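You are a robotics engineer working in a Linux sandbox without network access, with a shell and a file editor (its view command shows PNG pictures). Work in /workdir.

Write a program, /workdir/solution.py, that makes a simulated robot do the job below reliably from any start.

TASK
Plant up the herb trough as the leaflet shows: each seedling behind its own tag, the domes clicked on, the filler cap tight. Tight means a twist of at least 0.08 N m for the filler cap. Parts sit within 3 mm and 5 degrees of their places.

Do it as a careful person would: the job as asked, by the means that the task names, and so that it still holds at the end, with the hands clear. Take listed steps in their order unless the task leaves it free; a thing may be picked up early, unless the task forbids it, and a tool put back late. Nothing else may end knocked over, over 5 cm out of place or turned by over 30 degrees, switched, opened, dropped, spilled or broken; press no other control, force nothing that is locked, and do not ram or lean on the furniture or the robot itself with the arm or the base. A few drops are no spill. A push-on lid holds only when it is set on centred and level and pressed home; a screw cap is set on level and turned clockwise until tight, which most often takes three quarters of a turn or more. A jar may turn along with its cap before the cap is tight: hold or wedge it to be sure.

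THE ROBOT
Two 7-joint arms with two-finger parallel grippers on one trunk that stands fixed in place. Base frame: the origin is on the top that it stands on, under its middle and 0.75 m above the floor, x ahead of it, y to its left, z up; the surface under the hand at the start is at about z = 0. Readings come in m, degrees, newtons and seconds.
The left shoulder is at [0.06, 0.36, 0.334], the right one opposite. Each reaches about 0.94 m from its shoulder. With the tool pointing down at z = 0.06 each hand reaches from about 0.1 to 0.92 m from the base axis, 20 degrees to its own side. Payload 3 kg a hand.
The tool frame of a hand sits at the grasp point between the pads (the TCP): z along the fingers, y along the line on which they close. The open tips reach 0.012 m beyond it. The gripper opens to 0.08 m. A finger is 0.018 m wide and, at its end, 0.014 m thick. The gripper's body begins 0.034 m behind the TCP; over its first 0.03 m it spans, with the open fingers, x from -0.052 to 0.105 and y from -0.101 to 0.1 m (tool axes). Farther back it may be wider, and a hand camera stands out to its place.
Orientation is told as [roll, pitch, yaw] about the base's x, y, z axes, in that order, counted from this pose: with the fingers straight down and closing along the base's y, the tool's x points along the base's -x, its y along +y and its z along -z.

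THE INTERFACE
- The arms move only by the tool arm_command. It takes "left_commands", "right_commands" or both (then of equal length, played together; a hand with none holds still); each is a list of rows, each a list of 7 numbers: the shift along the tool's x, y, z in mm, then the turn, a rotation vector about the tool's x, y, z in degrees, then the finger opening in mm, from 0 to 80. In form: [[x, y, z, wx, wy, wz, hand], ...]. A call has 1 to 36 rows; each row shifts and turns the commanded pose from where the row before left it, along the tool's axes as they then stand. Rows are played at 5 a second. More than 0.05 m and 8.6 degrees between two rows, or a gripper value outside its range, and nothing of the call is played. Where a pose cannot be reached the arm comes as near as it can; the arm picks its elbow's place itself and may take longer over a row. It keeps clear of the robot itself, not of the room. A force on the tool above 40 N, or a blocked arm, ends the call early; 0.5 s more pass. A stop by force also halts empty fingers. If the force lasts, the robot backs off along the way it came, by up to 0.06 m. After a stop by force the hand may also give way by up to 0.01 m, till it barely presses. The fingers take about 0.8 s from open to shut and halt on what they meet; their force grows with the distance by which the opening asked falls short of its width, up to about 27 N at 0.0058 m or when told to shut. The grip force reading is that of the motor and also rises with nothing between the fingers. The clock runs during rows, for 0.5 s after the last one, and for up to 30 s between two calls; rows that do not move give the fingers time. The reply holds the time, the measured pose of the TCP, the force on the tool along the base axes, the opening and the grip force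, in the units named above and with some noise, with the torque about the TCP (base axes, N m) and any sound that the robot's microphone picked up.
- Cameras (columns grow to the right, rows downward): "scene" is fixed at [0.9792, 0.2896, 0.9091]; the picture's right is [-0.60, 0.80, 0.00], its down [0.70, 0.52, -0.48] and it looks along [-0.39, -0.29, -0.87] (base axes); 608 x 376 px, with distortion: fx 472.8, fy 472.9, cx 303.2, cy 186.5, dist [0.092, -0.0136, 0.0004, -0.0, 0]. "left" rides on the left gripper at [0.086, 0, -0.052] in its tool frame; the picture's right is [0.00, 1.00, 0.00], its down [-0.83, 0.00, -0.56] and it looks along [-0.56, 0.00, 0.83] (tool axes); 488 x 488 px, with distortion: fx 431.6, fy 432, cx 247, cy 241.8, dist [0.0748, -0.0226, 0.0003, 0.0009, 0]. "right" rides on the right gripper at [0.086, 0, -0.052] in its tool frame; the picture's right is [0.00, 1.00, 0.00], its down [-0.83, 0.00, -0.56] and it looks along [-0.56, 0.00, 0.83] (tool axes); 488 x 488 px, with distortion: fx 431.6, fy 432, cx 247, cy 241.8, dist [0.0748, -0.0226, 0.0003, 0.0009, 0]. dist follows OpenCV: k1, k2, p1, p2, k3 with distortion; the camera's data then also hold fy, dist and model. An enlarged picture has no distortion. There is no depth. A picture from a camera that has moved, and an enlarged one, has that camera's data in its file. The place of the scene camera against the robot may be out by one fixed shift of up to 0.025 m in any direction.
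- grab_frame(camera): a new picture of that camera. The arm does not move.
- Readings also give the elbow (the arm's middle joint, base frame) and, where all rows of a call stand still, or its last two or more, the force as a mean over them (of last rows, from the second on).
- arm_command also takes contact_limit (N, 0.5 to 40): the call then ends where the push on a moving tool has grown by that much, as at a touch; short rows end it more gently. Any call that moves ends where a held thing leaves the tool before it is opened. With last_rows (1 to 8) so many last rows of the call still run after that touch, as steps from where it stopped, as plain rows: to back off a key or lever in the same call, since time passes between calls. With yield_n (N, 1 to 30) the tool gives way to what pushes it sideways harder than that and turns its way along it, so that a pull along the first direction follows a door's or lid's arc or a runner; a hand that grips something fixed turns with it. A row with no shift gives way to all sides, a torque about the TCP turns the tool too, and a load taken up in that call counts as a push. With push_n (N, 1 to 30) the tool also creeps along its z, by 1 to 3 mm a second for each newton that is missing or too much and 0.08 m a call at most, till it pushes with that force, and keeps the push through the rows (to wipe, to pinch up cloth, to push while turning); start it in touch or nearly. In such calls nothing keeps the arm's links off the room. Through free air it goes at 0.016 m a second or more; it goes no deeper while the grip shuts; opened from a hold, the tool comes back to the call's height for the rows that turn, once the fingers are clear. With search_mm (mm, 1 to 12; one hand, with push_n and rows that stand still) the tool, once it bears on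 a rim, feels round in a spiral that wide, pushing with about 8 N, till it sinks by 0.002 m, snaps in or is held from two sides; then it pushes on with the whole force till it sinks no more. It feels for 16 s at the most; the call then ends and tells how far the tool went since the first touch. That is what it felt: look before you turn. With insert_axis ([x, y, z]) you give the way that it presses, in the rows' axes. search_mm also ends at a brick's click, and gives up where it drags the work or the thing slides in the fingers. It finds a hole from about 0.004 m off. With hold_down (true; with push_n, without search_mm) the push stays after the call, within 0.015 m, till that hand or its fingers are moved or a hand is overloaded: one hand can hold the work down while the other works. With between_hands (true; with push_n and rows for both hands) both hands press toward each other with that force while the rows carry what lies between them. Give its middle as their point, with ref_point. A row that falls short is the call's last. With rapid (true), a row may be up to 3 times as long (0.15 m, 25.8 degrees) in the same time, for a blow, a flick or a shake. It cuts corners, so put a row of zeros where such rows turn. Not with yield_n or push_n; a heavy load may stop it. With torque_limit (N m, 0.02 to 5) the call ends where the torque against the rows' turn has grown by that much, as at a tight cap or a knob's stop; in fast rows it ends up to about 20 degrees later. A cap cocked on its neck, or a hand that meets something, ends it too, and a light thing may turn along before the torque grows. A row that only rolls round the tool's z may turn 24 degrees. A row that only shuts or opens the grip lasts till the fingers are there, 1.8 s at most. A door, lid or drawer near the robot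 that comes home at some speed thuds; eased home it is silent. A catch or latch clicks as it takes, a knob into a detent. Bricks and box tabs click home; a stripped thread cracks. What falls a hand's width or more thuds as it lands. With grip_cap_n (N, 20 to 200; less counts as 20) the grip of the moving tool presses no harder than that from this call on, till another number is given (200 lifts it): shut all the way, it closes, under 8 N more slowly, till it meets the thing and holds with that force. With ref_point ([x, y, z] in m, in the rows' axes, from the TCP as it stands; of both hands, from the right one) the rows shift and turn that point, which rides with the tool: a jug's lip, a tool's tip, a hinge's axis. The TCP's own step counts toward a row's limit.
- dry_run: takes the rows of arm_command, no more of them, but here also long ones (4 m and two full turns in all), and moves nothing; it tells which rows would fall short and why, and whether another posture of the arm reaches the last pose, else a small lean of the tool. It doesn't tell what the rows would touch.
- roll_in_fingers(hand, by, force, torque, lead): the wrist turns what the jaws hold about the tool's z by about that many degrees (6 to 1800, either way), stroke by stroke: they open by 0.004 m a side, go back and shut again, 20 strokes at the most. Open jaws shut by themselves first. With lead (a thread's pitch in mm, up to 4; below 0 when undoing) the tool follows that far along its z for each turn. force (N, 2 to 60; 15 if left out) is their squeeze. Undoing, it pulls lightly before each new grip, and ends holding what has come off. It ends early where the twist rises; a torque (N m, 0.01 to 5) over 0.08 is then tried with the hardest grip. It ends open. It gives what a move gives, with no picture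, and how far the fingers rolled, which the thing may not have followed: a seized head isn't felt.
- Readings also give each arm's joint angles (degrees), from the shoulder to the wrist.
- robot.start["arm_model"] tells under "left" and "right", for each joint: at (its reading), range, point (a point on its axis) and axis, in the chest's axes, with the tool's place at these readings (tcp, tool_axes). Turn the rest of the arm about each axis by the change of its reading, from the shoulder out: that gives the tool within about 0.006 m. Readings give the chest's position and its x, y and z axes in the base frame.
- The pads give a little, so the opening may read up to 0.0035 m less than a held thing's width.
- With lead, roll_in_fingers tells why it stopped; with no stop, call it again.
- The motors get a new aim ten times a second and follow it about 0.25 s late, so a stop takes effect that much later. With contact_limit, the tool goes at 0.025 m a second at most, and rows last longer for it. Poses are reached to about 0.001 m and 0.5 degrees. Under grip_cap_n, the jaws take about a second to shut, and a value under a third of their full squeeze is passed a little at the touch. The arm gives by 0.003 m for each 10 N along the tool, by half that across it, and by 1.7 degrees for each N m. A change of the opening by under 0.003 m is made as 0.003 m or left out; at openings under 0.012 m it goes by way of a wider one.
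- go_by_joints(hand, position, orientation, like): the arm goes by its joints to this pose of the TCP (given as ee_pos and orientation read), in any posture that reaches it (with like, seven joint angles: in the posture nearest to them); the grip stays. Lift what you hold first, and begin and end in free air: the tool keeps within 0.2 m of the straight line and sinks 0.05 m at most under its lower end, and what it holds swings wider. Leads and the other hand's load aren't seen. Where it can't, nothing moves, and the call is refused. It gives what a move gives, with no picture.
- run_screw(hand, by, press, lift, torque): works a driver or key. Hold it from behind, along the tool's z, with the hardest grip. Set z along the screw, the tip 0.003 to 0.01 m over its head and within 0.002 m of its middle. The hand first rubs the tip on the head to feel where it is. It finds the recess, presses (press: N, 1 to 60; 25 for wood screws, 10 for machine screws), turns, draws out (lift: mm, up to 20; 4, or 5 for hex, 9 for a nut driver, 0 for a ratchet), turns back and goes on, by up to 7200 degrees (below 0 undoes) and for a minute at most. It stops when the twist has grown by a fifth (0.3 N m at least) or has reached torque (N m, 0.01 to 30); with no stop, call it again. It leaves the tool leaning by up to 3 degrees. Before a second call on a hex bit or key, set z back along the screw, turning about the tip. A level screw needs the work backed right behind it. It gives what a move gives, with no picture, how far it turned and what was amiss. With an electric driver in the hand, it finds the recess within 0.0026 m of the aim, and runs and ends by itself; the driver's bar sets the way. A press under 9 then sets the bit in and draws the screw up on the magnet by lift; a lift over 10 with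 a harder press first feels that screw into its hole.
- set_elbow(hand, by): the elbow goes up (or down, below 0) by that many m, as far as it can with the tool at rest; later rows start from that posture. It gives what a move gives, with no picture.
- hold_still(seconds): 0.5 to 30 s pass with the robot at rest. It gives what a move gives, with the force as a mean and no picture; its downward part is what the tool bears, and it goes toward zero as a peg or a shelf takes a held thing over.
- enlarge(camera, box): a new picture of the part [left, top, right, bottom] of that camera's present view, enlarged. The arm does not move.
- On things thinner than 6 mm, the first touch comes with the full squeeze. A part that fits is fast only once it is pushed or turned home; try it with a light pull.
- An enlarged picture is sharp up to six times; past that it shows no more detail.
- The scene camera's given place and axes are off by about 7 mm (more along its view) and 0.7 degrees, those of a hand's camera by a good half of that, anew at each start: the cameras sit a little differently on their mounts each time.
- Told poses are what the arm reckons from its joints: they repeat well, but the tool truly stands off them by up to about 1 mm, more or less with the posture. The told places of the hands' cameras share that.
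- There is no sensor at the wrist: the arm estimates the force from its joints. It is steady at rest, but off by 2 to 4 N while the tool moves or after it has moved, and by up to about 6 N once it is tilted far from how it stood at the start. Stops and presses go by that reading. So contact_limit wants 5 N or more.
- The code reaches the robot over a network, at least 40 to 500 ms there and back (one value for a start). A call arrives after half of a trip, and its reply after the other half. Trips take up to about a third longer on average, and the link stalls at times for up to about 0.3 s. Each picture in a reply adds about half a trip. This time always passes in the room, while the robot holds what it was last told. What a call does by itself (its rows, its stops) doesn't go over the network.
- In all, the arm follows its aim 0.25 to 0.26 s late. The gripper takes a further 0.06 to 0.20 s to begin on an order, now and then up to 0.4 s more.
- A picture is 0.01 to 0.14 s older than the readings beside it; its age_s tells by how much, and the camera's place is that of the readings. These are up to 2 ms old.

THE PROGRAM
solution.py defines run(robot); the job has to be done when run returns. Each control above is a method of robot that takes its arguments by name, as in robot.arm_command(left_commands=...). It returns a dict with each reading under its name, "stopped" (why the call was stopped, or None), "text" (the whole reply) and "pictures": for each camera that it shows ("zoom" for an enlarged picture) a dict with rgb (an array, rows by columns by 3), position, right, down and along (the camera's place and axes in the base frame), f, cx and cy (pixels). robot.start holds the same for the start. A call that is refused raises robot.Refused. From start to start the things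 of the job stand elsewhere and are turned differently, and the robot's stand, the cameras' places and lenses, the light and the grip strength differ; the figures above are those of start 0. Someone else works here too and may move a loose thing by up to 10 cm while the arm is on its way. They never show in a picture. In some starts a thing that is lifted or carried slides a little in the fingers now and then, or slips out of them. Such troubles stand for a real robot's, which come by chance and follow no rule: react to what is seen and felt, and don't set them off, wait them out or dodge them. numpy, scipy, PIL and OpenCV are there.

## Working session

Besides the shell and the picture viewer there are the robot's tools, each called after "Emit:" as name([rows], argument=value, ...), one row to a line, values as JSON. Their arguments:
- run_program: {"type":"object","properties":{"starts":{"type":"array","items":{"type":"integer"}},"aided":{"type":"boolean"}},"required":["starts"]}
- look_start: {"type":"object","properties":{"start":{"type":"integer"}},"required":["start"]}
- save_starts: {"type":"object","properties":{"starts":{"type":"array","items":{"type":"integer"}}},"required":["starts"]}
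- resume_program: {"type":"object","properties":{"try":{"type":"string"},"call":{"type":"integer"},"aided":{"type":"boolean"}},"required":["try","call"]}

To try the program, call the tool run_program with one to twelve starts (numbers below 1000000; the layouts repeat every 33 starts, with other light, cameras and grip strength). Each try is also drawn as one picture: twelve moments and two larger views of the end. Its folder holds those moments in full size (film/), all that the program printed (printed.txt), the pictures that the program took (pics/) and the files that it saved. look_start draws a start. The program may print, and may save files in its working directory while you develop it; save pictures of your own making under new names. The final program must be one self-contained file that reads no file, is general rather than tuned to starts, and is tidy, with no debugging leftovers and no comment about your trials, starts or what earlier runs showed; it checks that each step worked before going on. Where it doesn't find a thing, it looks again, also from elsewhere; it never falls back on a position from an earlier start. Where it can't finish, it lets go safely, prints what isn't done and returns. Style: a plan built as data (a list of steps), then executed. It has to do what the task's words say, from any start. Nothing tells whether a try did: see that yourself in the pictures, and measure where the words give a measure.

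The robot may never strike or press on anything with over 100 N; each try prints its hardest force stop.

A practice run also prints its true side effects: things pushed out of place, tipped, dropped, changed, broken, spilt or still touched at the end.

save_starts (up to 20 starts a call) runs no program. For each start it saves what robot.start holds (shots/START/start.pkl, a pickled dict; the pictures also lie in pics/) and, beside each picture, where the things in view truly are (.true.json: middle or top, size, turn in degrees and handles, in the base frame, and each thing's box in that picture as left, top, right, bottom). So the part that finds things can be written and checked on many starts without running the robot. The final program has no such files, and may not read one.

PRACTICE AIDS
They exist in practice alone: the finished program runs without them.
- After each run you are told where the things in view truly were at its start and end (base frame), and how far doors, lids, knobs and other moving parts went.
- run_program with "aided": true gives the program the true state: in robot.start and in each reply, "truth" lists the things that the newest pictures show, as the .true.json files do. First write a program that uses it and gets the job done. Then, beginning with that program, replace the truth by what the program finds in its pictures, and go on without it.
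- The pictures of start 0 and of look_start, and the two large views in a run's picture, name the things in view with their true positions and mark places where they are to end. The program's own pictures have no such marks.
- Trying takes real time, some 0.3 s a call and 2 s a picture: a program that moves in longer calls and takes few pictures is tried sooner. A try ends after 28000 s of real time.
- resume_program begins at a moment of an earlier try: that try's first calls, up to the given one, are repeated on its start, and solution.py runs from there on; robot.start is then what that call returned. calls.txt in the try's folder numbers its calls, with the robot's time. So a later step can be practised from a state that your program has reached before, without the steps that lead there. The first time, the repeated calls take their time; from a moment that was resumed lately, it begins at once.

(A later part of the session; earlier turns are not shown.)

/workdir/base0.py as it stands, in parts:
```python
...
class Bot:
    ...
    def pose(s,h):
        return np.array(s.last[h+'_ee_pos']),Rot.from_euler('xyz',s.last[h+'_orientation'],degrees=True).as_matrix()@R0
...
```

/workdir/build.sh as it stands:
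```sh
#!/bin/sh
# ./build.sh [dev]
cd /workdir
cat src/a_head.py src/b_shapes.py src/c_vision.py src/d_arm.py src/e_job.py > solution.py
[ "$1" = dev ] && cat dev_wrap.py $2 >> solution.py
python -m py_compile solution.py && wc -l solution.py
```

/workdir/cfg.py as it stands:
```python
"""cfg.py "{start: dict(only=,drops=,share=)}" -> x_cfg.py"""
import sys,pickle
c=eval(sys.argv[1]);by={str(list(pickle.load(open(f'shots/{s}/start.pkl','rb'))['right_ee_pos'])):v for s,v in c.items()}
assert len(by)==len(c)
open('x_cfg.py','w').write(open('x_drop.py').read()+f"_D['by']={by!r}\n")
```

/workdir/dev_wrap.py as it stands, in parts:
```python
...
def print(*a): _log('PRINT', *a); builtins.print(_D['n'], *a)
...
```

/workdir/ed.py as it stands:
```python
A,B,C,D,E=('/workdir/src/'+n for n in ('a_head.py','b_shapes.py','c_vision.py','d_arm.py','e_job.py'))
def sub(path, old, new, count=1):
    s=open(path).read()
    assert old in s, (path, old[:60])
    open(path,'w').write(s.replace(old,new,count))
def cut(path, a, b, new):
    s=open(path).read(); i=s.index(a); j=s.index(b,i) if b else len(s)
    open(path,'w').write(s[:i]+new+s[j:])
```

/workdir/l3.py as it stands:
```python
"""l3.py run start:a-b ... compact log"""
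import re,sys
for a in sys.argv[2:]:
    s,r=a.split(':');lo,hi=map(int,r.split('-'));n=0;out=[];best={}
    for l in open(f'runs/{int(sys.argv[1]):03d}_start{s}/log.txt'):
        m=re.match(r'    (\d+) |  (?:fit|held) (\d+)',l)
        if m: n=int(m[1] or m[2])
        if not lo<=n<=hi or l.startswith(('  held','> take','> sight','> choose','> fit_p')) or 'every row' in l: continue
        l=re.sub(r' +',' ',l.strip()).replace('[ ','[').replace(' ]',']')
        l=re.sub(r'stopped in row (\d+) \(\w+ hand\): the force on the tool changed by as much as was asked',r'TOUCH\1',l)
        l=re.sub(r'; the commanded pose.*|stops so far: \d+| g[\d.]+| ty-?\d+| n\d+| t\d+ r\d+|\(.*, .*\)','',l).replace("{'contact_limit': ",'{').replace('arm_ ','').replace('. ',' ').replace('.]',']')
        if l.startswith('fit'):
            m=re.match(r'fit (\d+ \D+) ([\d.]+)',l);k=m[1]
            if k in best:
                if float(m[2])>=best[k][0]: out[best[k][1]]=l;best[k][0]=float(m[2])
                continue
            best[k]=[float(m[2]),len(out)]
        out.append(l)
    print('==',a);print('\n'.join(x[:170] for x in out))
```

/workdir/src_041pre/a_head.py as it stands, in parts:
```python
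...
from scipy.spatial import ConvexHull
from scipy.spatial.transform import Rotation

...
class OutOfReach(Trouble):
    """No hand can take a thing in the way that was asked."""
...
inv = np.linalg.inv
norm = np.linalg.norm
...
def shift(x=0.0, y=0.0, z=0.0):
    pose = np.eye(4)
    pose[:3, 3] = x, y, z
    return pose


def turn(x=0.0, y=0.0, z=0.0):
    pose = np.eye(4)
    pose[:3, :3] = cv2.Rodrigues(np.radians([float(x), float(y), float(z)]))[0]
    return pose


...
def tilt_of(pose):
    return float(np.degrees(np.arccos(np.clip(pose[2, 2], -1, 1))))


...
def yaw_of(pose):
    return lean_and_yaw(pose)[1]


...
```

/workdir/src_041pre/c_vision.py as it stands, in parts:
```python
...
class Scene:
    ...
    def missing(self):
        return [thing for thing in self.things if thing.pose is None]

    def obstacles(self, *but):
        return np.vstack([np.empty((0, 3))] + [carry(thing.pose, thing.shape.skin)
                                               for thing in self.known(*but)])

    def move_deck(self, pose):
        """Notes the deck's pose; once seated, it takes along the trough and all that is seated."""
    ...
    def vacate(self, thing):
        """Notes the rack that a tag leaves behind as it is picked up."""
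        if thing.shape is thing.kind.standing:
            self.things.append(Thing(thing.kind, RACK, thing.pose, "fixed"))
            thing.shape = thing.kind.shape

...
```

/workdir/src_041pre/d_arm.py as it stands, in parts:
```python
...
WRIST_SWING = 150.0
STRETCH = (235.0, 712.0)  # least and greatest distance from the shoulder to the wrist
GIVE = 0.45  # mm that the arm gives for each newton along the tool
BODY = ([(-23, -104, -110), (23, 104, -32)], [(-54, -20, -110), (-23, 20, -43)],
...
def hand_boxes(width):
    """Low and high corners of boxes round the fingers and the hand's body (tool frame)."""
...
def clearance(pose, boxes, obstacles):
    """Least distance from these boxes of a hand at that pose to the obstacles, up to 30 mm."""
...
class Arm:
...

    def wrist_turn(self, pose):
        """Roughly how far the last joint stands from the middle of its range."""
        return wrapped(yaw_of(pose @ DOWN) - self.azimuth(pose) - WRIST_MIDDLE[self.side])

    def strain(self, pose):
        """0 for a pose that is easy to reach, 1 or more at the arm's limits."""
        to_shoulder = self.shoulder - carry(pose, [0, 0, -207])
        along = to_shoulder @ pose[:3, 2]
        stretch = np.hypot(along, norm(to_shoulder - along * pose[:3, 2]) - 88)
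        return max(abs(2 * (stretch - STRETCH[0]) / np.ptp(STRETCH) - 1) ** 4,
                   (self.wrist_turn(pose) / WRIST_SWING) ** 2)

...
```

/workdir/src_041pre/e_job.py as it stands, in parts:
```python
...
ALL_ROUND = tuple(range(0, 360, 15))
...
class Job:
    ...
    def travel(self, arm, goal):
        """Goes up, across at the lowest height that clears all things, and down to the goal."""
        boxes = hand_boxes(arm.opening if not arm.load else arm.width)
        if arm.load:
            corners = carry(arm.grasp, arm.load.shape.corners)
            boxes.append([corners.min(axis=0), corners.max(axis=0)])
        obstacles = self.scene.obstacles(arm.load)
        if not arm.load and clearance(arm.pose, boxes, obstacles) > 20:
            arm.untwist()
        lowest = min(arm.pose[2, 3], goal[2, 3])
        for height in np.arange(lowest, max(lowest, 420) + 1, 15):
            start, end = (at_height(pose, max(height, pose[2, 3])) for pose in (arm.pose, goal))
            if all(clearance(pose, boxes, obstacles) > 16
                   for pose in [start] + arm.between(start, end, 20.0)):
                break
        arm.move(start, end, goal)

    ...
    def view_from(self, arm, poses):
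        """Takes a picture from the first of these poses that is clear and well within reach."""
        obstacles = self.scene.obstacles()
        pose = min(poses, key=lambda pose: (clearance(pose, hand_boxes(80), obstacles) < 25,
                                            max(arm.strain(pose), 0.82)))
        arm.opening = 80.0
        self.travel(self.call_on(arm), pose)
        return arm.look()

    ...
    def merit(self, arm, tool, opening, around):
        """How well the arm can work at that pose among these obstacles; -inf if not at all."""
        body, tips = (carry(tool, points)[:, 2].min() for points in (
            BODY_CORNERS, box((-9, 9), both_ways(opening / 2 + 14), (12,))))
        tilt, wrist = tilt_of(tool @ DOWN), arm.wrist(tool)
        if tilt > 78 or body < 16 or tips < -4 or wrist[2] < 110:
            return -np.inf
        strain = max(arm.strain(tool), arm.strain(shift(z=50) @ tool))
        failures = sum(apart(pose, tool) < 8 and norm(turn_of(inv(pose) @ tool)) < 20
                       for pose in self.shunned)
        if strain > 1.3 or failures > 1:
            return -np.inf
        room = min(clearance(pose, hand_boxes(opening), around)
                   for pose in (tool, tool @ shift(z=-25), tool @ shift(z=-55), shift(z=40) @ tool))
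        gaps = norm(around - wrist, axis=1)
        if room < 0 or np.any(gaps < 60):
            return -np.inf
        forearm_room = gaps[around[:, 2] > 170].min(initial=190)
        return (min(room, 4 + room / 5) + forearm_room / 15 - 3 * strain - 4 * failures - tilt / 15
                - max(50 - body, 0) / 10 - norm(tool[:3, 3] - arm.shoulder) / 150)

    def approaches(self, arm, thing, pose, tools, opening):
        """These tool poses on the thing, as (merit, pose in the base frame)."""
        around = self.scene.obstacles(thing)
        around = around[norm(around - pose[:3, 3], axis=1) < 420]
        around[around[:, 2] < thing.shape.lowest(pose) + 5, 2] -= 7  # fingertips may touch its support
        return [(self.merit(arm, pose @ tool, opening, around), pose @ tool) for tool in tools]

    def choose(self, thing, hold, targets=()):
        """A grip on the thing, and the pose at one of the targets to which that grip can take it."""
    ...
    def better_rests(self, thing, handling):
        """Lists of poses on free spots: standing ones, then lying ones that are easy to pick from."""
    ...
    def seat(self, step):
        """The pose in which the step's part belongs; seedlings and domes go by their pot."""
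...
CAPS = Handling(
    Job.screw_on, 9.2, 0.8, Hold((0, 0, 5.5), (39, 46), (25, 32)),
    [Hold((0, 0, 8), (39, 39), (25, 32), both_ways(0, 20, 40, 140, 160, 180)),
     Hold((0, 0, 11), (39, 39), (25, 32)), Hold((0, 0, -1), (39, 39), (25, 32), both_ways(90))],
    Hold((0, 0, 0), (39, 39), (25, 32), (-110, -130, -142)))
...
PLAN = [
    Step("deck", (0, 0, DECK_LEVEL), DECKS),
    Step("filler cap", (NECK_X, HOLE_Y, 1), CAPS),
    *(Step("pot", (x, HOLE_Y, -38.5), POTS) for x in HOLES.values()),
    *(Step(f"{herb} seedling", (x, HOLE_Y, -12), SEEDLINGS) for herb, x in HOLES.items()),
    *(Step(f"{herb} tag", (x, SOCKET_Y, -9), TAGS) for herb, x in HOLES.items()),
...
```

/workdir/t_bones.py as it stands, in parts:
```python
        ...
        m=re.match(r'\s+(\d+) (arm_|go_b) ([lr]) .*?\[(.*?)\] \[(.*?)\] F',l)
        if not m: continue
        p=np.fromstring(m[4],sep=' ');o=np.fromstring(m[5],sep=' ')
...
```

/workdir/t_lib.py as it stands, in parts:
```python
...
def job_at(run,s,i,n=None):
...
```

```bash
cd /workdir && sed -i "s/        if not m: continue/        if not m or m[2]=='go_b': continue/" t_bones.py && python t_bones.py 2>&1 | grep -v Deprec | grep -v fromstring | tail -n +16; python l3.py 32 11:178-183;  python l3.py 32 18:129-134
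```

```text
037 34 [218.  -4.] -100 [(162, (314, 'r')), (139, (313, 'r')), (134, (313, 'r'))] []
037 39 [243. -87.] 92 [(163, (209, 'r')), (156, (67, 'r')), (156, (67, 'r'))] []
037 41 [233. -51.] -100 [(148, (97, 'r')), (175, (191, 'l')), (147, (327, 'l'))] []
037 49 [197.  -2.] -99 [(164, (82, 'r')), (177, (335, 'l')), (128, (335, 'l'))] []
037 50 [221. -64.] -98 [(137, (113, 'r')), (178, (197, 'l')), (172, (326, 'l'))] []
037 53 [246. -95.] -87 [(113, (187, 'r')), (114, (187, 'r')), (148, (336, 'r'))] []
037 56 [218. -63.] -94 [(154, (92, 'r')), (160, (325, 'r')), (159, (325, 'r'))] []
037 57 [259. -52.] 85 [(168, (262, 'r')), (160, (81, 'r')), (156, (231, 'r'))] []
037 58 [227. -36.] 87 [(167, (163, 'r')), (179, (117, 'r')), (138, (345, 'l'))] []
037 62 [256. -89.] -80 [(166, (17, 'r')), (152, (92, 'r')), (147, (92, 'r'))] []
037 64 [221.  -9.] 98 [(159, (49, 'l')), (117, (377, 'r')), (126, (377, 'r'))] []
037 65 [199. -82.] 96 [(166, (91, 'r')), (178, (69, 'r')), (167, (32, 'r'))] []
039 12 [228. -49.] -94 [(119, (492, 'r')), (120, (132, 'l')), (144, (503, 'r'))] []
039 16 [196.  -2.] 81 [(159, (64, 'r')), (189, (162, 'l')), (191, (162, 'l'))] []
039 17 [217. -60.] -98 [(125, (268, 'r')), (198, (104, 'r')), (184, (159, 'r'))] []
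039 3 [180. -48.] -88 [(141, (423, 'r')), (175, (105, 'r')), (166, (105, 'r'))] []
039 5 [251. -97.] 91 [(149, (173, 'r')), (97, (214, 'l')), (85, (214, 'l'))] []
039 6 [244. -89.] -87 [(139, (197, 'r')), (153, (164, 'r')), (152, (164, 'r'))] []
039 8 [229. -56.] 80 [(130, (369, 'r')), (125, (510, 'l')), (159, (409, 'r'))] []
040 12 [228. -49.] 86 [(142, (153, 'r')), (128, (163, 'r')), (115, (163, 'r'))] []
040 17 [217. -60.] -98 [(153, (115, 'r')), (198, (108, 'r')), (199, (108, 'r'))] []
040 7 [191.   8.] -94 [(133, (183, 'l')), (186, (94, 'r')), (161, (94, 'r'))] []
== 11:178-183
178 r 8 {8} [595.1 238.1 69.7] [-0.1 0 114.8] F [0.6 0.4 -0.4] w48.5
fit 179 basil seedling 1.00 1.00 [595.3 238.5 5.3] y114.2 l[0.2 0.2] d [-0 0 0] ERR [0.3 -0.7 0.8] tt0
180 r 6 {8} [594.7 238.6 46.4] [-0.2 0.2 114.3] F [-1.3 -0.2 -2.4] w48.5
181 r 1 [594.7 238.5 46.3] [-0.2 0.2 114] F [-1.1 -0.1 -2.2] w36.3
182 r 1 [594.7 238.5 46.3] [-0.2 0.2 114] F [-1.1 -0.2 -2.1] w30.3
183 r 3 [594.7 238.5 46.3] [-0.2 0.2 114] F [-1.1 0 -2.2] w30.3
== 18:129-134
fit 129 pot 0.80 1.00 [294.9 -392.8 -1] y4.3 l[-0.2 0.3] d [0.2 0.4 -6] ERR [1 0.3 -1.5] tt0
130 l 9 {8} [295 -393.8 81.1] [-0.2 -0.1 4.9] F [0.4 -1.3 1.9] w65.9
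fit 131 pot 0.72 1.00 [294.9 -392.9 -1] y5.0 l[0 0.6] d [0.1 -0 -6] ERR [1.2 0.1 -1.5] tt0
132 l 7 {8} [295.1 -392.6 55] [-0.2 -0.1 4.9] F [0.3 -1.2 1.3] w65.9
133 l 3 [295.1 -392.2 55.4] [-0.4 0 4.8] F [-0.5 -1.4 1] w49.1
134 l 6 {30} [295.2 -392.2 77.3] [-0.3 0 4.8] F [0.7 -1.9 -0.1] w49.1
```

```bash
cd /workdir && grep -n -B3 -A8 "self.calibrate" src_037/e_job.py; grep -n -A4 "def nearest_arm" src_037/e_job.py; grep -c "> calibrate" runs/037*/log.txt runs/040*/log.txt; cat tab.py | head -20
```

```text
559-            self.locate(thing)
560-        for arm in self.arms:
561-            if arm.trim is None and (thing is not scene.deck or arm is self.nearest_arm(thing.pose)):
562:                self.calibrate(arm)
563-        if thing is scene.deck:
564-            self.locate_trough()
565-        else:
566-            self.locate(thing)
567-        arm, target = self.fetch(thing, step)
568-        spin = yaw_of(inv(self.seat(step)) @ target)
569-        for bias in BIASES:
570-            try:
98:    def nearest_arm(self, pose):
99-        """The nearest arm; one with an empty hand and a calibrated camera is preferred."""
100-        return min(self.arms, key=lambda arm: (
101-            bool(arm.load), norm(pose[:3, 3] - arm.shoulder) + 200 * (arm.trim is None)))
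102-
runs/037_start34/log.txt:2
runs/037_start39/log.txt:2
runs/037_start41/log.txt:2
runs/037_start49/log.txt:2
runs/037_start50/log.txt:2
runs/037_start53/log.txt:2
runs/037_start56/log.txt:2
runs/037_start57/log.txt:2
runs/037_start58/log.txt:2
runs/037_start62/log.txt:2
runs/037_start64/log.txt:2
runs/037_start65/log.txt:2
runs/040_start1/log.txt:2
runs/040_start12/log.txt:2
runs/040_start17/log.txt:2
runs/040_start2/log.txt:2
runs/040_start21/log.txt:2
runs/040_start23/log.txt:2
runs/040_start25/log.txt:2
runs/040_start26/log.txt:2
runs/040_start7/log.txt:2
runs/040_start8/log.txt:2
import json,collections
T={}
for s in range(33):
    th={}
    for c in ['scene','left','right']:
        for t in json.load(open(f'shots/{s}/pics/000_{c}.true.json'))['things']:
            th[(t['name'],tuple(t['centre']))]=t
    T[s]=list(th.values())
if __name__=='__main__':
  names=collections.Counter(t['name'] for s in T for t in T[s]); print(names)
  print(set(k for s in T for t in T[s] for k in t))
  for n in ['herb trough','pot deck','wick pot','filler cap','clear dome']:
    print(n)
    for s in T:
        print(s,' | '.join(f"{int(t['centre'][0]*1000)},{int(t['centre'][1]*1000)},{int(t['centre'][2]*1000)} y{t['yaw']:.0f}"+(f" t{t['tilt']}" if t['tilt'] else '') for t in T[s] if t['name']==n))
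```

```bash
cd /workdir && python - <<'E'
from ed import *
sub(A,"from scipy.spatial.transform","from scipy.spatial.distance import cdist\nfrom scipy.spatial.transform")
sub(D,"STRETCH = (235.0","UPPER_ARM, FOREARM = 326.6, 392.8\nSTRETCH = (235.0")
sub(D,'''    def wrist_turn(self, pose):''','''    def elbow_room(self, pose, obstacles):
        """Least distance from the arm's middle line, elbow up, to tall obstacles; 190 mm at most."""
        wrist = self.wrist(pose)
        way = wrist - self.shoulder
        along = way * (UPPER_ARM ** 2 - FOREARM ** 2 + way @ way) / (2 * way @ way)
        up = np.cross(np.cross(way, (0, 0, 1)), way)
        elbow = self.shoulder + along + up / norm(up) * max(UPPER_ARM ** 2 - along @ along, 0) ** 0.5
        line = np.vstack([np.linspace(self.shoulder, elbow, 8)[3:], np.linspace(elbow, wrist, 10)])
        return cdist(line, obstacles[obstacles[:, 2] > TALL]).min(initial=190.0)

    def wrist_turn(self, pose):''')
sub(D,"GIVE = 0.45","TALL = 170.0  # things above this height may get in the way of the forearm\nGIVE = 0.45")
sub(E,'''        gaps = norm(around - wrist, axis=1)
        if room < 0 or np.any(gaps < 60):
            return -np.inf
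        forearm_room = gaps[around[:, 2] > 170].min(initial=190)
        return (min(room, 4 + room / 5) + forearm_room / 15''','''        elbow_room = arm.elbow_room(tool, around)
        if room < 0 or elbow_room < 76 or np.any(norm(around - wrist, axis=1) < 60):
            return -np.inf
        return (min(room, 4 + room / 5) + elbow_room / 15''')
sub(E,"around = around[norm(around - pose[:3, 3], axis=1) < 420]","around = around[(norm(around - pose[:3, 3], axis=1) < 420) | (around[:, 2] > TALL)]")
sub(E,'''            if all(clearance(pose, boxes, obstacles) > 16
''','''            if all(clearance(pose, boxes, obstacles) > 16 and arm.elbow_room(pose, obstacles) > 100
''')
sub(E,'''        pose = min(poses, key=lambda pose: (clearance(pose, hand_boxes(80), obstacles) < 25,
                                            max(arm.strain(pose), 0.82)))''','''        pose = min(poses, key=lambda pose: (
            clearance(pose, hand_boxes(80), obstacles) < 25 or arm.elbow_room(pose, obstacles) < 90,
            max(arm.strain(pose), 0.82)))''')
E
cat t_why.py t_h.py t_f.py t_sv.py | head -120; ls t_*.py
```

```text
from t_lib import *
import sys
def why(job,thing,hold,pose=None,op=0):
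    pose=thing.pose if pose is None else pose;rows=[]
    for arm,lean in itertools.product(job.arms,hold.leans):
        for spin in hold.spins or level_spins(pose):
            tool=pose@hold.tool(spin,lean);tilt=tilt_of(tool@DOWN)
            if tilt>80: continue
            rooms=[(min(clearance(p,hand_boxes(hold.openings[op]),carry(o.pose,o.shape.skin)) for p in (tool, tool @ shift(z=-25), tool @ shift(z=-55), shift(z=40) @ tool)),o.kind.name) for o in job.scene.known(thing)]
            r=min(rooms)
            print(f"   {arm.side} at{hold.at[2]} lean{lean} strain{arm.strain(tool):.2f} wt{arm.wrist_turn(tool):.0f} tilt{tilt:.0f} low{carry(tool, BODY_CORNERS)[:, 2].min():.0f} room{r[0]:.1f} {r[1]} wr{norm(job.scene.obstacles(thing)-arm.wrist(tool),axis=1).min():.0f}")
if __name__=='__main__':
  for s,c,n,nm in ((10,'c166',166,'basil seedling'),(10,'c211',211,'chive seedling'),(16,'c174',174,'chive tag'),(17,'c98',98,'basil tag')):
    c=min((f.split('state')[1][:-4] for f in glob.glob(f'runs/033_start{s}/statec*')),key=lambda x:abs(int(x[1:])-n))
    job=job_at(33,s,c);thing=[t for t in job.scene.things if t.kind.name==nm][0];h=[p for p in PLAN if p.part==nm][0].handling
    print(s,c,nm,thing.pose[:3,3],tilt_of(thing.pose),[p[:2,3] for p in job.scene.free_spots(thing)])
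    for hold in [h.passing]+list(h.shifting[:1] if 'tag' in nm else []): why(job,thing,hold)
import glob,re,sys
for f in sorted(g for r in sys.argv[2:] for g in glob.glob(f'runs/{int(r):03d}_*/log.txt')):
    L=open(f).read().split('\n')
    for i,l in enumerate(L):
        if l.startswith('> hand_over'):
            last={};nm='';out=''
            for m in L[i+1:i+90]:
                if m.startswith(('> put_back','> set_in','PRINT')): out=m[:40] if 'PRINT' in m else '';break
                q=re.match(r'  fit (\d+) (\D+) ([\d.]+) .*ERR \[(.*)\]',m)
                if q:
                    nm=q[2]
                    if float(q[3])>=last.get(q[1],(0,))[0]: last[q[1]]=(float(q[3]),' '.join(q[4].split()))
            if sys.argv[1] in nm: print(f[6:8],f.split('start')[1][:-8],min(last),' | '.join('%.2f %s'%v for v in last.values()),out[6:])
"""t_f.py run start name n,n,.. : search a lost thing in these pictures"""
from t_lib import *
import sys
run,s,nm=sys.argv[1:4];pics,_=R(run,s)
for n in map(int,sys.argv[4].split(',')):
    e=pics[n];th=[Thing(KINDS[t[0]],SH(t[1]),t[2],t[3]) for t in e['things'] if t[2] is not None and not(t[0]==nm and t[3]=='loose' and (nm not in('pot','dome') or tilt_of(t[2])>10))]
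    t0=time.time();r=search(V(e),KINDS[nm],th,th[0].pose)
    print(n,'%.1fs'%(time.time()-t0),[(round(c,2),round(g.score,2),carry(g.pose,g.shape.middle).round().tolist(),round(tilt_of(g.pose))) for c,_,g in sorted(r,key=lambda e:-e[0])[:3]])
from t_lib import *
import sys
from multiprocessing import Pool
def one(a):
    run,s=a;pics,_=R(run,s);ns=sorted(pics)[:5];sc=Scene();t0=time.time()
    sc.take_in(*[V(pics[n]) for n in ns]);tr=[t for n in ns for t in pics[n]['truth']];bad=[]
    for t in sc.known():
        if t is sc.leaflet: continue
        c=carry(t.pose,t.kind.shape.middle);q=[norm((c-np.array(x['centre'])*1000)[:2]) for x in tr if kind_of(x['name'])==t.kind.name]
        if min(q,default=99)>16: bad.append((t.kind.name,round(min(q,default=99))))
    return f'{run}/{s} {time.time()-t0:.0f}s missing {[t.kind.name for t in sc.missing()]} bad {bad}'
cv2.setNumThreads(1)
with Pool(2) as p:
    for r in p.imap(one,[(25,s) for s in (0,2,4,7,10,11,12,13,14,15,18,19)]+[(22,s) for s in (8,9,21,22)]): print(r)
t_b.py
t_bones.py
t_c.py
t_cap.py
t_e.py
t_e2.py
t_f.py
t_g.py
t_h.py
t_i.py
t_k.py
t_lib.py
t_ls.py
t_m.py
t_p.py
t_sl.py
t_sv.py
t_t.py
t_why.py
```

```bash
cd /workdir && cat > t_plan.py <<'E'
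"""planner regression on all layouts, from saved surveys"""
from t_lib import *
import re,sys
from multiprocessing import Pool
by={}
for f in sorted(glob.glob('runs/0[2-9]*/state0.pkl')):
    run,s=map(int,re.match(r'runs/(\d+)_start(\d+)',f).groups());by.setdefault(s%33,[]).append((run,s))
def one(k):
    for run,s in by[k][::-1]:
        try: job=job_at(run,s,0);break
        except Exception as e: err=e
    else: return f'{k} none {err}'
    sc=job.scene;out=[]
    if sc.missing(): return f'{k} missing'
    for a in job.arms: a.trim=np.eye(4);a.hold=None;a.load=None
    sc.trough.pose=shift(*sc.trough.pose[:2,3])@turn(z=yaw_of(sc.trough.pose)%180);t0=time.time()
    for st in PLAN:
        th=min([t for t in sc.things if t.kind.name==st.part and t.state=='loose'],key=job.bother)
        try:
            g,tg=job.choose(th,st.handling.fitting,[job.seat(st)]);w=''
        except OutOfReach:
            g=None;w='!!!';tg=job.seat(st)
            if tilt_of(th.pose)>45:
                with suppress(OutOfReach): g,_=job.choose(th,st.handling.passing);w='P'
            if g is None:
                for targets,hold in itertools.product(job.better_rests(th,st.handling),st.handling.shifting):
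                    with suppress(OutOfReach): g,_=job.choose(th,hold,targets);w='S';break
        if g:
            tool=th.pose@inv(g.grasp);er=g.arm.elbow_room(tool,sc.obstacles());l=round(180-tilt_of(g.grasp))
            w+=g.arm.side[0]+(f'{l}' if l else '')+(f'({er:.0f})' if er<120 else '')+(f's{g.arm.strain(tool):.1f}' if g.arm.strain(tool)>.9 else '')
        out.append(w);sc.vacate(th);th.pose,th.state=tg,'seated'
        if th is sc.deck: sc.move_deck(job.seat(st))
    return f'{k} {run}/{s} {time.time()-t0:.0f}s '+' '.join(out)
cv2.setNumThreads(1)
with Pool(2) as p:
    for r in p.imap(one,[int(a) for a in sys.argv[1:]] or sorted(by)): print(r,flush=True)
E
OMP_NUM_THREADS=1 python t_plan.py
```

```text
0 32/0 15s r r r r r15 l l l l l l l l Pr90
1 40/1 17s r r r r r l l l l l l r l l
2 40/2 16s r r r15 r r l l l l l l l l l
3 39/3 27s r Sr r r r15 l l l l l l l l l
4 32/4 17s r r r r r15 l l l l l l l l Pl90
5 39/5 13s r r r15 r r l l l l l l l l Pl90
6 39/6 15s r r r15 r30 r15 l l l l l l l l l
7 40/7 21s r r r r r l l l l l l l l l
8 40/8 20s r Sr r r r l l l l l l l l l
9 32/9 17s r r r r15 r l l l l l l l l Pl90
10 33/10 12s r r r r r l l l l l l r l l
11 32/11 16s r r r15 r r l l l l l l l l Pl90
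12 40/12 24s r Sr r r r l l l l l l l l l
13 32/13 13s r r r r15 r r r r r(101) r r r r l
14 32/14 13s r r r r r15 l l r l l l r l Pl90multiprocessing.pool.RemoteTraceback: 
"""
Traceback (most recent call last):
  File "/workdir/t_plan.py", line 20, in one
    g,tg=job.choose(th,st.handling.fitting,[job.seat(st)]);w=''
         ~~~~~~~~~~^^^^^^^^^^^^^^^^^^^^^^^^^^^^^^^^^^^^^^^
  File "<string>", line 516, in choose
t_lib.OutOfReach: the filler cap is out of reach

During handling of the above exception, another exception occurred:

Traceback (most recent call last):
  File "/workdir/t_plan.py", line 26, in one
    for targets,hold in itertools.product(job.better_rests(th,st.handling),st.handling.shifting):
                        ~~~~~~~~~~~~~~~~~^^^^^^^^^^^^^^^^^^^^^^^^^^^^^^^^^^^^^^^^^^^^^^^^^^^^^^^
  File "<string>", line 622, in better_rests
  File "<string>", line 837, in free_spots
cv2.error: OpenCV(4.12.0) /io/opencv/modules/imgproc/src/convhull.cpp:143: error: (-215:Assertion failed) total >= 0 && (depth == CV_32F || depth == CV_32S) in function 'convexHull'

"""

The above exception was the direct cause of the following exception:

Traceback (most recent call last):
  File "/workdir/t_plan.py", line 36, in <module>
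    for r in p.imap(one,[int(a) for a in sys.argv[1:]] or sorted(by)): print(r,flush=True)
             ~~~~~~^^^^^^^^^^^^^^^^^^^^^^^^^^^^^^^^^^^^^^^^^^^^^^^^^^
cv2.error: OpenCV(4.12.0) /io/opencv/modules/imgproc/src/convhull.cpp:143: error: (-215:Assertion failed) total >= 0 && (depth == CV_32F || depth == CV_32S) in function 'convexHull'
```

```bash
cd /workdir && sed -i "s/^    for a in job.arms: a.trim/    if not sc.sites: sc.sites={t:t.pose[:2,3] for t in sc.known()};sc.bare[:]=True\n&/" t_plan.py && OMP_NUM_THREADS=1 python t_plan.py $(seq 15 32); grep -c "make_room filler" runs/03[27]_start{3,12,41}/log.txt runs/025_start12/log.txt 2>/dev/null
```

```text
15 25/15 22s r Sr r r r15 l l l l l l r l Pl90
16 39/16 16s r r r r r l l ls1.1 l l l l l l
17 40/17 15s r r r r r15 l l l l l l l l l
18 32/18 14s r r r r r30 l l l l l l l l Pr90
19 25/19 17s r r r r r l l l l l l l l Pl90s1.0
20 39/20 12s r r r r r30 l l ls1.0 l l l l l l
21 40/21 23s r r r r Sr45s1.0 l l l l l l r l l
22 39/22 15s r Sr r15 r r15 r l r l r l r Pl90 Pl90
23 40/23 14s r r r r r l l l l l l l l l
24 37/57 13s r r r15 r r l l l l l l l l l
25 40/25 16s r r r r15 r l l l l l l l l l
26 40/26 13s r r r15 r r l l l l l l l l l
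27 34/27 16s r r r l r l l l l l l l l l
28 32/28 20s r Sr r r r l l l l l l l Pl105s0.9 Pl90
29 37/62 17s r !!! r15 r15 r l l l l l l l l Pl90
30 34/30 13s r r r r r30 l l l l l l l l l
31 37/64 15s r r r15 r r l l l l l l l l Pl90
32 39/32 14s r r r r15 r l l l l l l r l Pl90
runs/032_start3/log.txt:0
runs/032_start12/log.txt:0
runs/037_start41/log.txt:0
runs/025_start12/log.txt:0
```

```bash
cd /workdir && cat > t_x.py <<'E'
from t_why import *
for run,s in ((39,3),(40,8),(40,12),(37,62),(39,22),(32,28)):
    job=job_at(run,s,0);sc=job.scene;cap=sc.things[3]
    sc.trough.pose=shift(*sc.trough.pose[:2,3])@turn(z=yaw_of(sc.trough.pose)%180)
    sc.deck.state='seated';sc.move_deck(job.seat(PLAN[0]))
    tg=job.seat(PLAN[1]);h=CAPS.fitting
    print(run,s,cap.pose[:3,3],tilt_of(cap.pose),tg[:3,3],job.arms[1].shoulder)
    for a in job.arms:
        tools=[h.tool(sp,0) for sp in ALL_ROUND]
        print('  ',a.side,max(m for m,_ in job.approaches(a,cap,cap.pose,tools,39)),max(m for m,_ in job.approaches(a,cap,tg,tools,46)),a.elbow_room(cap.pose@tools[0],sc.obstacles()),a.elbow_room(tg@tools[0],sc.obstacles()),min(a.strain(tg@t) for t in tools))
E
python t_x.py
```

```text
39 3 [ 463.69 -250.61    2.71] 1.1411602542928245 [462.66  59.31  61.  ] [  59.9 -359.9  334. ]
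   left -inf 15.1963260617964 134.63706500856983 190.0 0.003037880985330042
   right -inf 14.598077242029932 163.84473023824052 188.07242635509203 0.0022331935905198024
40 8 [ 547.91 -240.18    6.2 ] 0.28474378377822007 [558.64  73.16  61.  ] [  60.1 -359.9  333.9]
   left -inf 14.145646223360087 105.86496182512484 180.67093845875578 0.0010915082368739817
   right -inf 12.223176180911572 190.0 161.09339524701926 0.03204765862416669
40 12 [ 499.83 -258.86    4.9 ] 0.4752963019990865 [518.14  58.39  61.  ] [  60.  -360.1  334. ]
   left -inf 13.948907457767131 113.11117446487827 175.35012668963438 0.00248789040053028
   right -inf 14.175850280641498 172.84169233418274 185.43813653298454 0.004338923203325194
37 62 [ 577.24 -239.02    4.14] 1.0043908189032809 [515.53  62.31  61.  ] [  60.1 -360.1  334. ]
   left -inf 14.95850428652271 99.7054988475996 190.0 0.0003915020222390391
   right -inf 13.36648805697763 150.83672833191096 173.3672276031961 0.004528226027718572
39 22 [ 535.06 -363.      3.99] 0.6273848635062325 [519.09 -46.22  61.  ] [  60.  -360.2  334. ]
   left -inf 12.659141903154891 22.76285086549679 161.90189320436355 0.0025528336790239673
   right -inf 13.092856428372723 154.4071902182703 163.1201217418826 0.0004594217890093542
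32 28 [ 561.11 -219.4     6.32] 0.5861431067159009 [536.94  86.36  61.  ] [  60. -360.  334.]
   left -inf 14.049545170768042 118.61047865778609 176.90571738642464 0.0006601336791029244
   right -inf 13.153330587036844 190.0 174.01918444457755 0.023934560189144628
```

```bash
cd /workdir && grep -n -A3 "^CAPS" src_037/e_job.py; grep -n "pick . filler\|pick right filler\|make_room\|set_down" runs/037_start{41,62}/log.txt runs/032_start{3,12,28}/log.txt | head -20; cat >> t_x.py <<'E'
why(job,cap,h)
E
python t_x.py | tail -24
```

```text
645:CAPS = Handling(
646-    Job.screw_on, 9.2, 0.8, Hold((0, 0, 5.5), (39, 46), (25, 32)),
647-    [Hold((0, 0, 8), (39, 39), (25, 32), both_ways(0, 20, 40)),
648-     Hold((0, 0, 11), (39, 39), (25, 32)), Hold((0, 0, -1), (39, 39), (25, 32), both_ways(90))],
runs/037_start41/log.txt:167:> pick right filler cap at5.5 lean0 t174 r380
runs/037_start62/log.txt:171:> pick right filler cap at5.5 lean0 t197 r399
runs/037_start62/log.txt:915:> set_down right t970 r1359
runs/032_start3/log.txt:148:> pick right filler cap at5.5 lean0 t169 r452
runs/032_start12/log.txt:157:> pick right filler cap at5.5 lean0 t184 r443
runs/032_start28/log.txt:157:> pick right filler cap at5.5 lean0 t162 r406
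runs/032_start28/log.txt:817:> set_down left t762 r1253
   right at5.5 lean0 strain0.17 wt-61 tilt1 low55 room-7.9 pot wr170
   right at5.5 lean0 strain0.10 wt-46 tilt1 low55 room-7.9 pot wr170
   right at5.5 lean0 strain0.04 wt-31 tilt1 low55 room-7.9 pot wr170
   right at5.5 lean0 strain0.01 wt-16 tilt1 low55 room-7.2 trough wr170
   right at5.5 lean0 strain0.00 wt-1 tilt1 low55 room-5.2 trough wr170
   right at5.5 lean0 strain0.01 wt14 tilt1 low55 room-1.9 pot wr170
   right at5.5 lean0 strain0.04 wt29 tilt1 low55 room-1.8 pot wr170
   right at5.5 lean0 strain0.09 wt44 tilt1 low55 room-1.8 pot wr170
   right at5.5 lean0 strain0.15 wt59 tilt1 low55 room-7.2 pot wr170
   right at5.5 lean0 strain0.24 wt74 tilt1 low56 room-7.1 pot wr170
   right at5.5 lean0 strain0.35 wt89 tilt1 low55 room-7.9 pot wr170
   right at5.5 lean0 strain0.48 wt104 tilt1 low55 room-7.9 pot wr170
   right at5.5 lean0 strain0.63 wt119 tilt1 low55 room-7.9 pot wr170
   right at5.5 lean0 strain0.79 wt134 tilt1 low55 room-7.9 pot wr170
   right at5.5 lean0 strain0.98 wt149 tilt1 low55 room-7.9 pot wr170
   right at5.5 lean0 strain1.19 wt164 tilt1 low55 room-7.2 trough wr170
   right at5.5 lean0 strain1.42 wt179 tilt1 low55 room-5.2 trough wr170
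   right at5.5 lean0 strain1.23 wt-166 tilt1 low55 room-2.5 deck wr170
   right at5.5 lean0 strain1.02 wt-151 tilt1 low55 room-2.4 deck wr170
   right at5.5 lean0 strain0.83 wt-136 tilt1 low55 room-1.2 trough wr170
   right at5.5 lean0 strain0.65 wt-121 tilt1 low55 room-7.2 pot wr170
   right at5.5 lean0 strain0.50 wt-106 tilt1 low56 room-7.1 pot wr170
   right at5.5 lean0 strain0.37 wt-91 tilt1 low55 room-7.9 pot wr170
   right at5.5 lean0 strain0.26 wt-76 tilt1 low55 room-7.9 pot wr170
```

```bash
cd /workdir && cat x_drop.py; tail -1 x_cfg.py; cat l3.py
```

```text
# forced drops: _D['drops'] = {step index: tip angle}, _D['only'] = steps to run; _D['by'] = {start key: settings}
_set_in = Job.set_in
def _set_in2(job, arm, step, spin, bias):
    i = [k for k, s in enumerate(PLAN) if s is step][0]
    rng = np.random.default_rng([i, _D.get('seed', 0), int(1e4 * job.robot.start['left_ee_pos'][0])])
    if i not in _D['drops'] or rng.random() > _D.get('p', 1): return _set_in(job, arm, step, spin, bias)
    tip = _D['drops'].pop(i); share = rng.uniform(*_D.get('share', (0.05, 0.85)))
    def move(*goals):
        del arm.move
        route = arm.route(goals, 30.0, ease=True); k = int(share * len(route)); lo = max(0, k - 22)
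        if lo: arm.play(route[:lo])
        route = (route[lo:] + route[-1:] * 8)[:36]; c = arm.commands(arm.pose, route)
        for row in list(c.values())[0][k - lo:k - lo + 4]: row[6] = min(80.0, float(arm.width) + tip)
        print(f'DEV DROP {i} {share:.2f}')
        arm.read(arm.robot.arm_command(**c))
        if arm.stopped: raise Trouble(arm.stopped)
        if tip < 15: raise Trouble('dropped')
        arm.move(goals[-1])
    arm.move = move
    return _set_in(job, arm, step, spin, bias)
Job.set_in = _set_in2
_co = Job.carry_out
def _co2(job, step):
    i = [k for k, s in enumerate(PLAN) if s is step][0]
    if 'by' in _D:
        cfg = _D.pop('by')[str(list(job.robot.start['right_ee_pos']))]
        if 'blob' in _D: cfg.pop('drops')
        _D.update(cfg)
    if 'only' in _D and i not in _D['only']: return True
    return _co(job, step) or (i > 4 or i == 1) and (print('FAILED', i) or True)
Job.carry_out = _co2
ATTEMPTS = 5
_D['by']={'[0.543, -0.0085, 0.3457]': {'only': (0, 1), 'drops': {0: 14, 1: 12}, 'share': (0.1, 0.95)}, '[0.5354, -0.02, 0.2615]': {'only': (0, 1), 'drops': {0: 14, 1: 12}, 'share': (0.1, 0.95)}, '[0.6487, -0.0809, 0.3193]': {'only': (0, 1), 'drops': {0: 14, 1: 12}, 'share': (0.1, 0.95)}, '[0.4853, -0.0162, 0.3149]': {'only': (0, 1), 'drops': {0: 14, 1: 12}, 'share': (0.1, 0.95)}, '[0.6902, -0.0929, 0.3264]': {'only': (0, 1), 'drops': {0: 14, 1: 12}, 'share': (0.4, 0.8)}, '[0.5452, -0.0447, 0.2652]': {'only': (0, 1), 'drops': {0: 14, 1: 12}, 'share': (0.4, 0.8)}, '[0.5984, -0.1603, 0.3372]': {'only': (0, 2, 3, 4, 5, 6, 7, 11, 12), 'drops': {5: 12, 6: 12, 7: 12, 11: 12, 12: 12}, 'share': (0.1, 0.95), 'seed': 1}, '[0.6612, -0.0447, 0.261]': {'only': (0, 2, 3, 4, 5, 6, 7, 11, 12), 'drops': {5: 12, 6: 12, 7: 12, 11: 12, 12: 12}, 'share': (0.1, 0.95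), 'seed': 1}, '[0.5648, -0.0126, 0.2909]': {'only': (0, 2, 3, 4, 5, 6, 7, 11, 12), 'drops': {5: 12, 6: 12, 7: 12, 11: 12, 12: 12}, 'share': (0.1, 0.95), 'seed': 1}, '[0.5812, -0.1411, 0.2963]': {'only': (0, 2, 3, 4, 5, 6, 7, 11, 12), 'drops': {5: 12, 6: 12, 7: 12, 11: 12, 12: 12}, 'share': (0.1, 0.95), 'seed': 1}}
"""l3.py run start:a-b ... compact log"""
import re,sys
for a in sys.argv[2:]:
    s,r=a.split(':');lo,hi=map(int,r.split('-'));n=0;out=[];best={}
    for l in open(f'runs/{int(sys.argv[1]):03d}_start{s}/log.txt'):
        m=re.match(r'    (\d+) |  (?:fit|held) (\d+)',l)
        if m: n=int(m[1] or m[2])
        if not lo<=n<=hi or l.startswith(('  held','> take','> sight','> choose','> fit_p')) or 'every row' in l: continue
        l=re.sub(r' +',' ',l.strip()).replace('[ ','[').replace(' ]',']')
        l=re.sub(r'stopped in row (\d+) \(\w+ hand\): the force on the tool changed by as much as was asked',r'TOUCH\1',l)
        l=re.sub(r'; the commanded pose.*|stops so far: \d+| g[\d.]+| ty-?\d+| n\d+| t\d+ r\d+|\(.*, .*\)','',l).replace("{'contact_limit': ",'{').replace('arm_ ','').replace('. ',' ').replace('.]',']')
        if l.startswith('fit'):
            m=re.match(r'fit (\d+ \D+) ([\d.]+)',l);k=m[1]
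            if k in best:
                if float(m[2])>=best[k][0]: out[best[k][1]]=l;best[k][0]=float(m[2])
                continue
            best[k]=[float(m[2]),len(out)]
        out.append(l)
    print('==',a);print('\n'.join(x[:170] for x in out))
```

```bash
cd /workdir && cat >> x_drop.py <<'E'
_choose = Job.choose
def _choose2(job, thing, hold, targets=()):
    if _D.get('refuse', {}).get(thing.kind.name):
        _D['refuse'][thing.kind.name] -= 1; raise OutOfReach('dev')
    return _choose(job, thing, hold, targets)
Job.choose = _choose2
E
python cfg.py "{**{s:dict(only=(0,),drops={0:14},share=(.1,.95)) for s in (1,8)},2:dict(only=(0,),drops={0:14},share=(.4,.8)),**{s:dict(only=(0,2,3,4,5,6,7,11,12),drops={5:12,6:12,7:12,11:12,12:12},share=(.1,.95),seed=1) for s in (21,23,25,26)},29:dict(only=(0,1),drops={},refuse={'filler cap':1}),3:dict(only=(0,1),drops={},refuse={'filler cap':1})}" && ./build.sh dev x_cfg.py
```

```text
1995 solution.py
```

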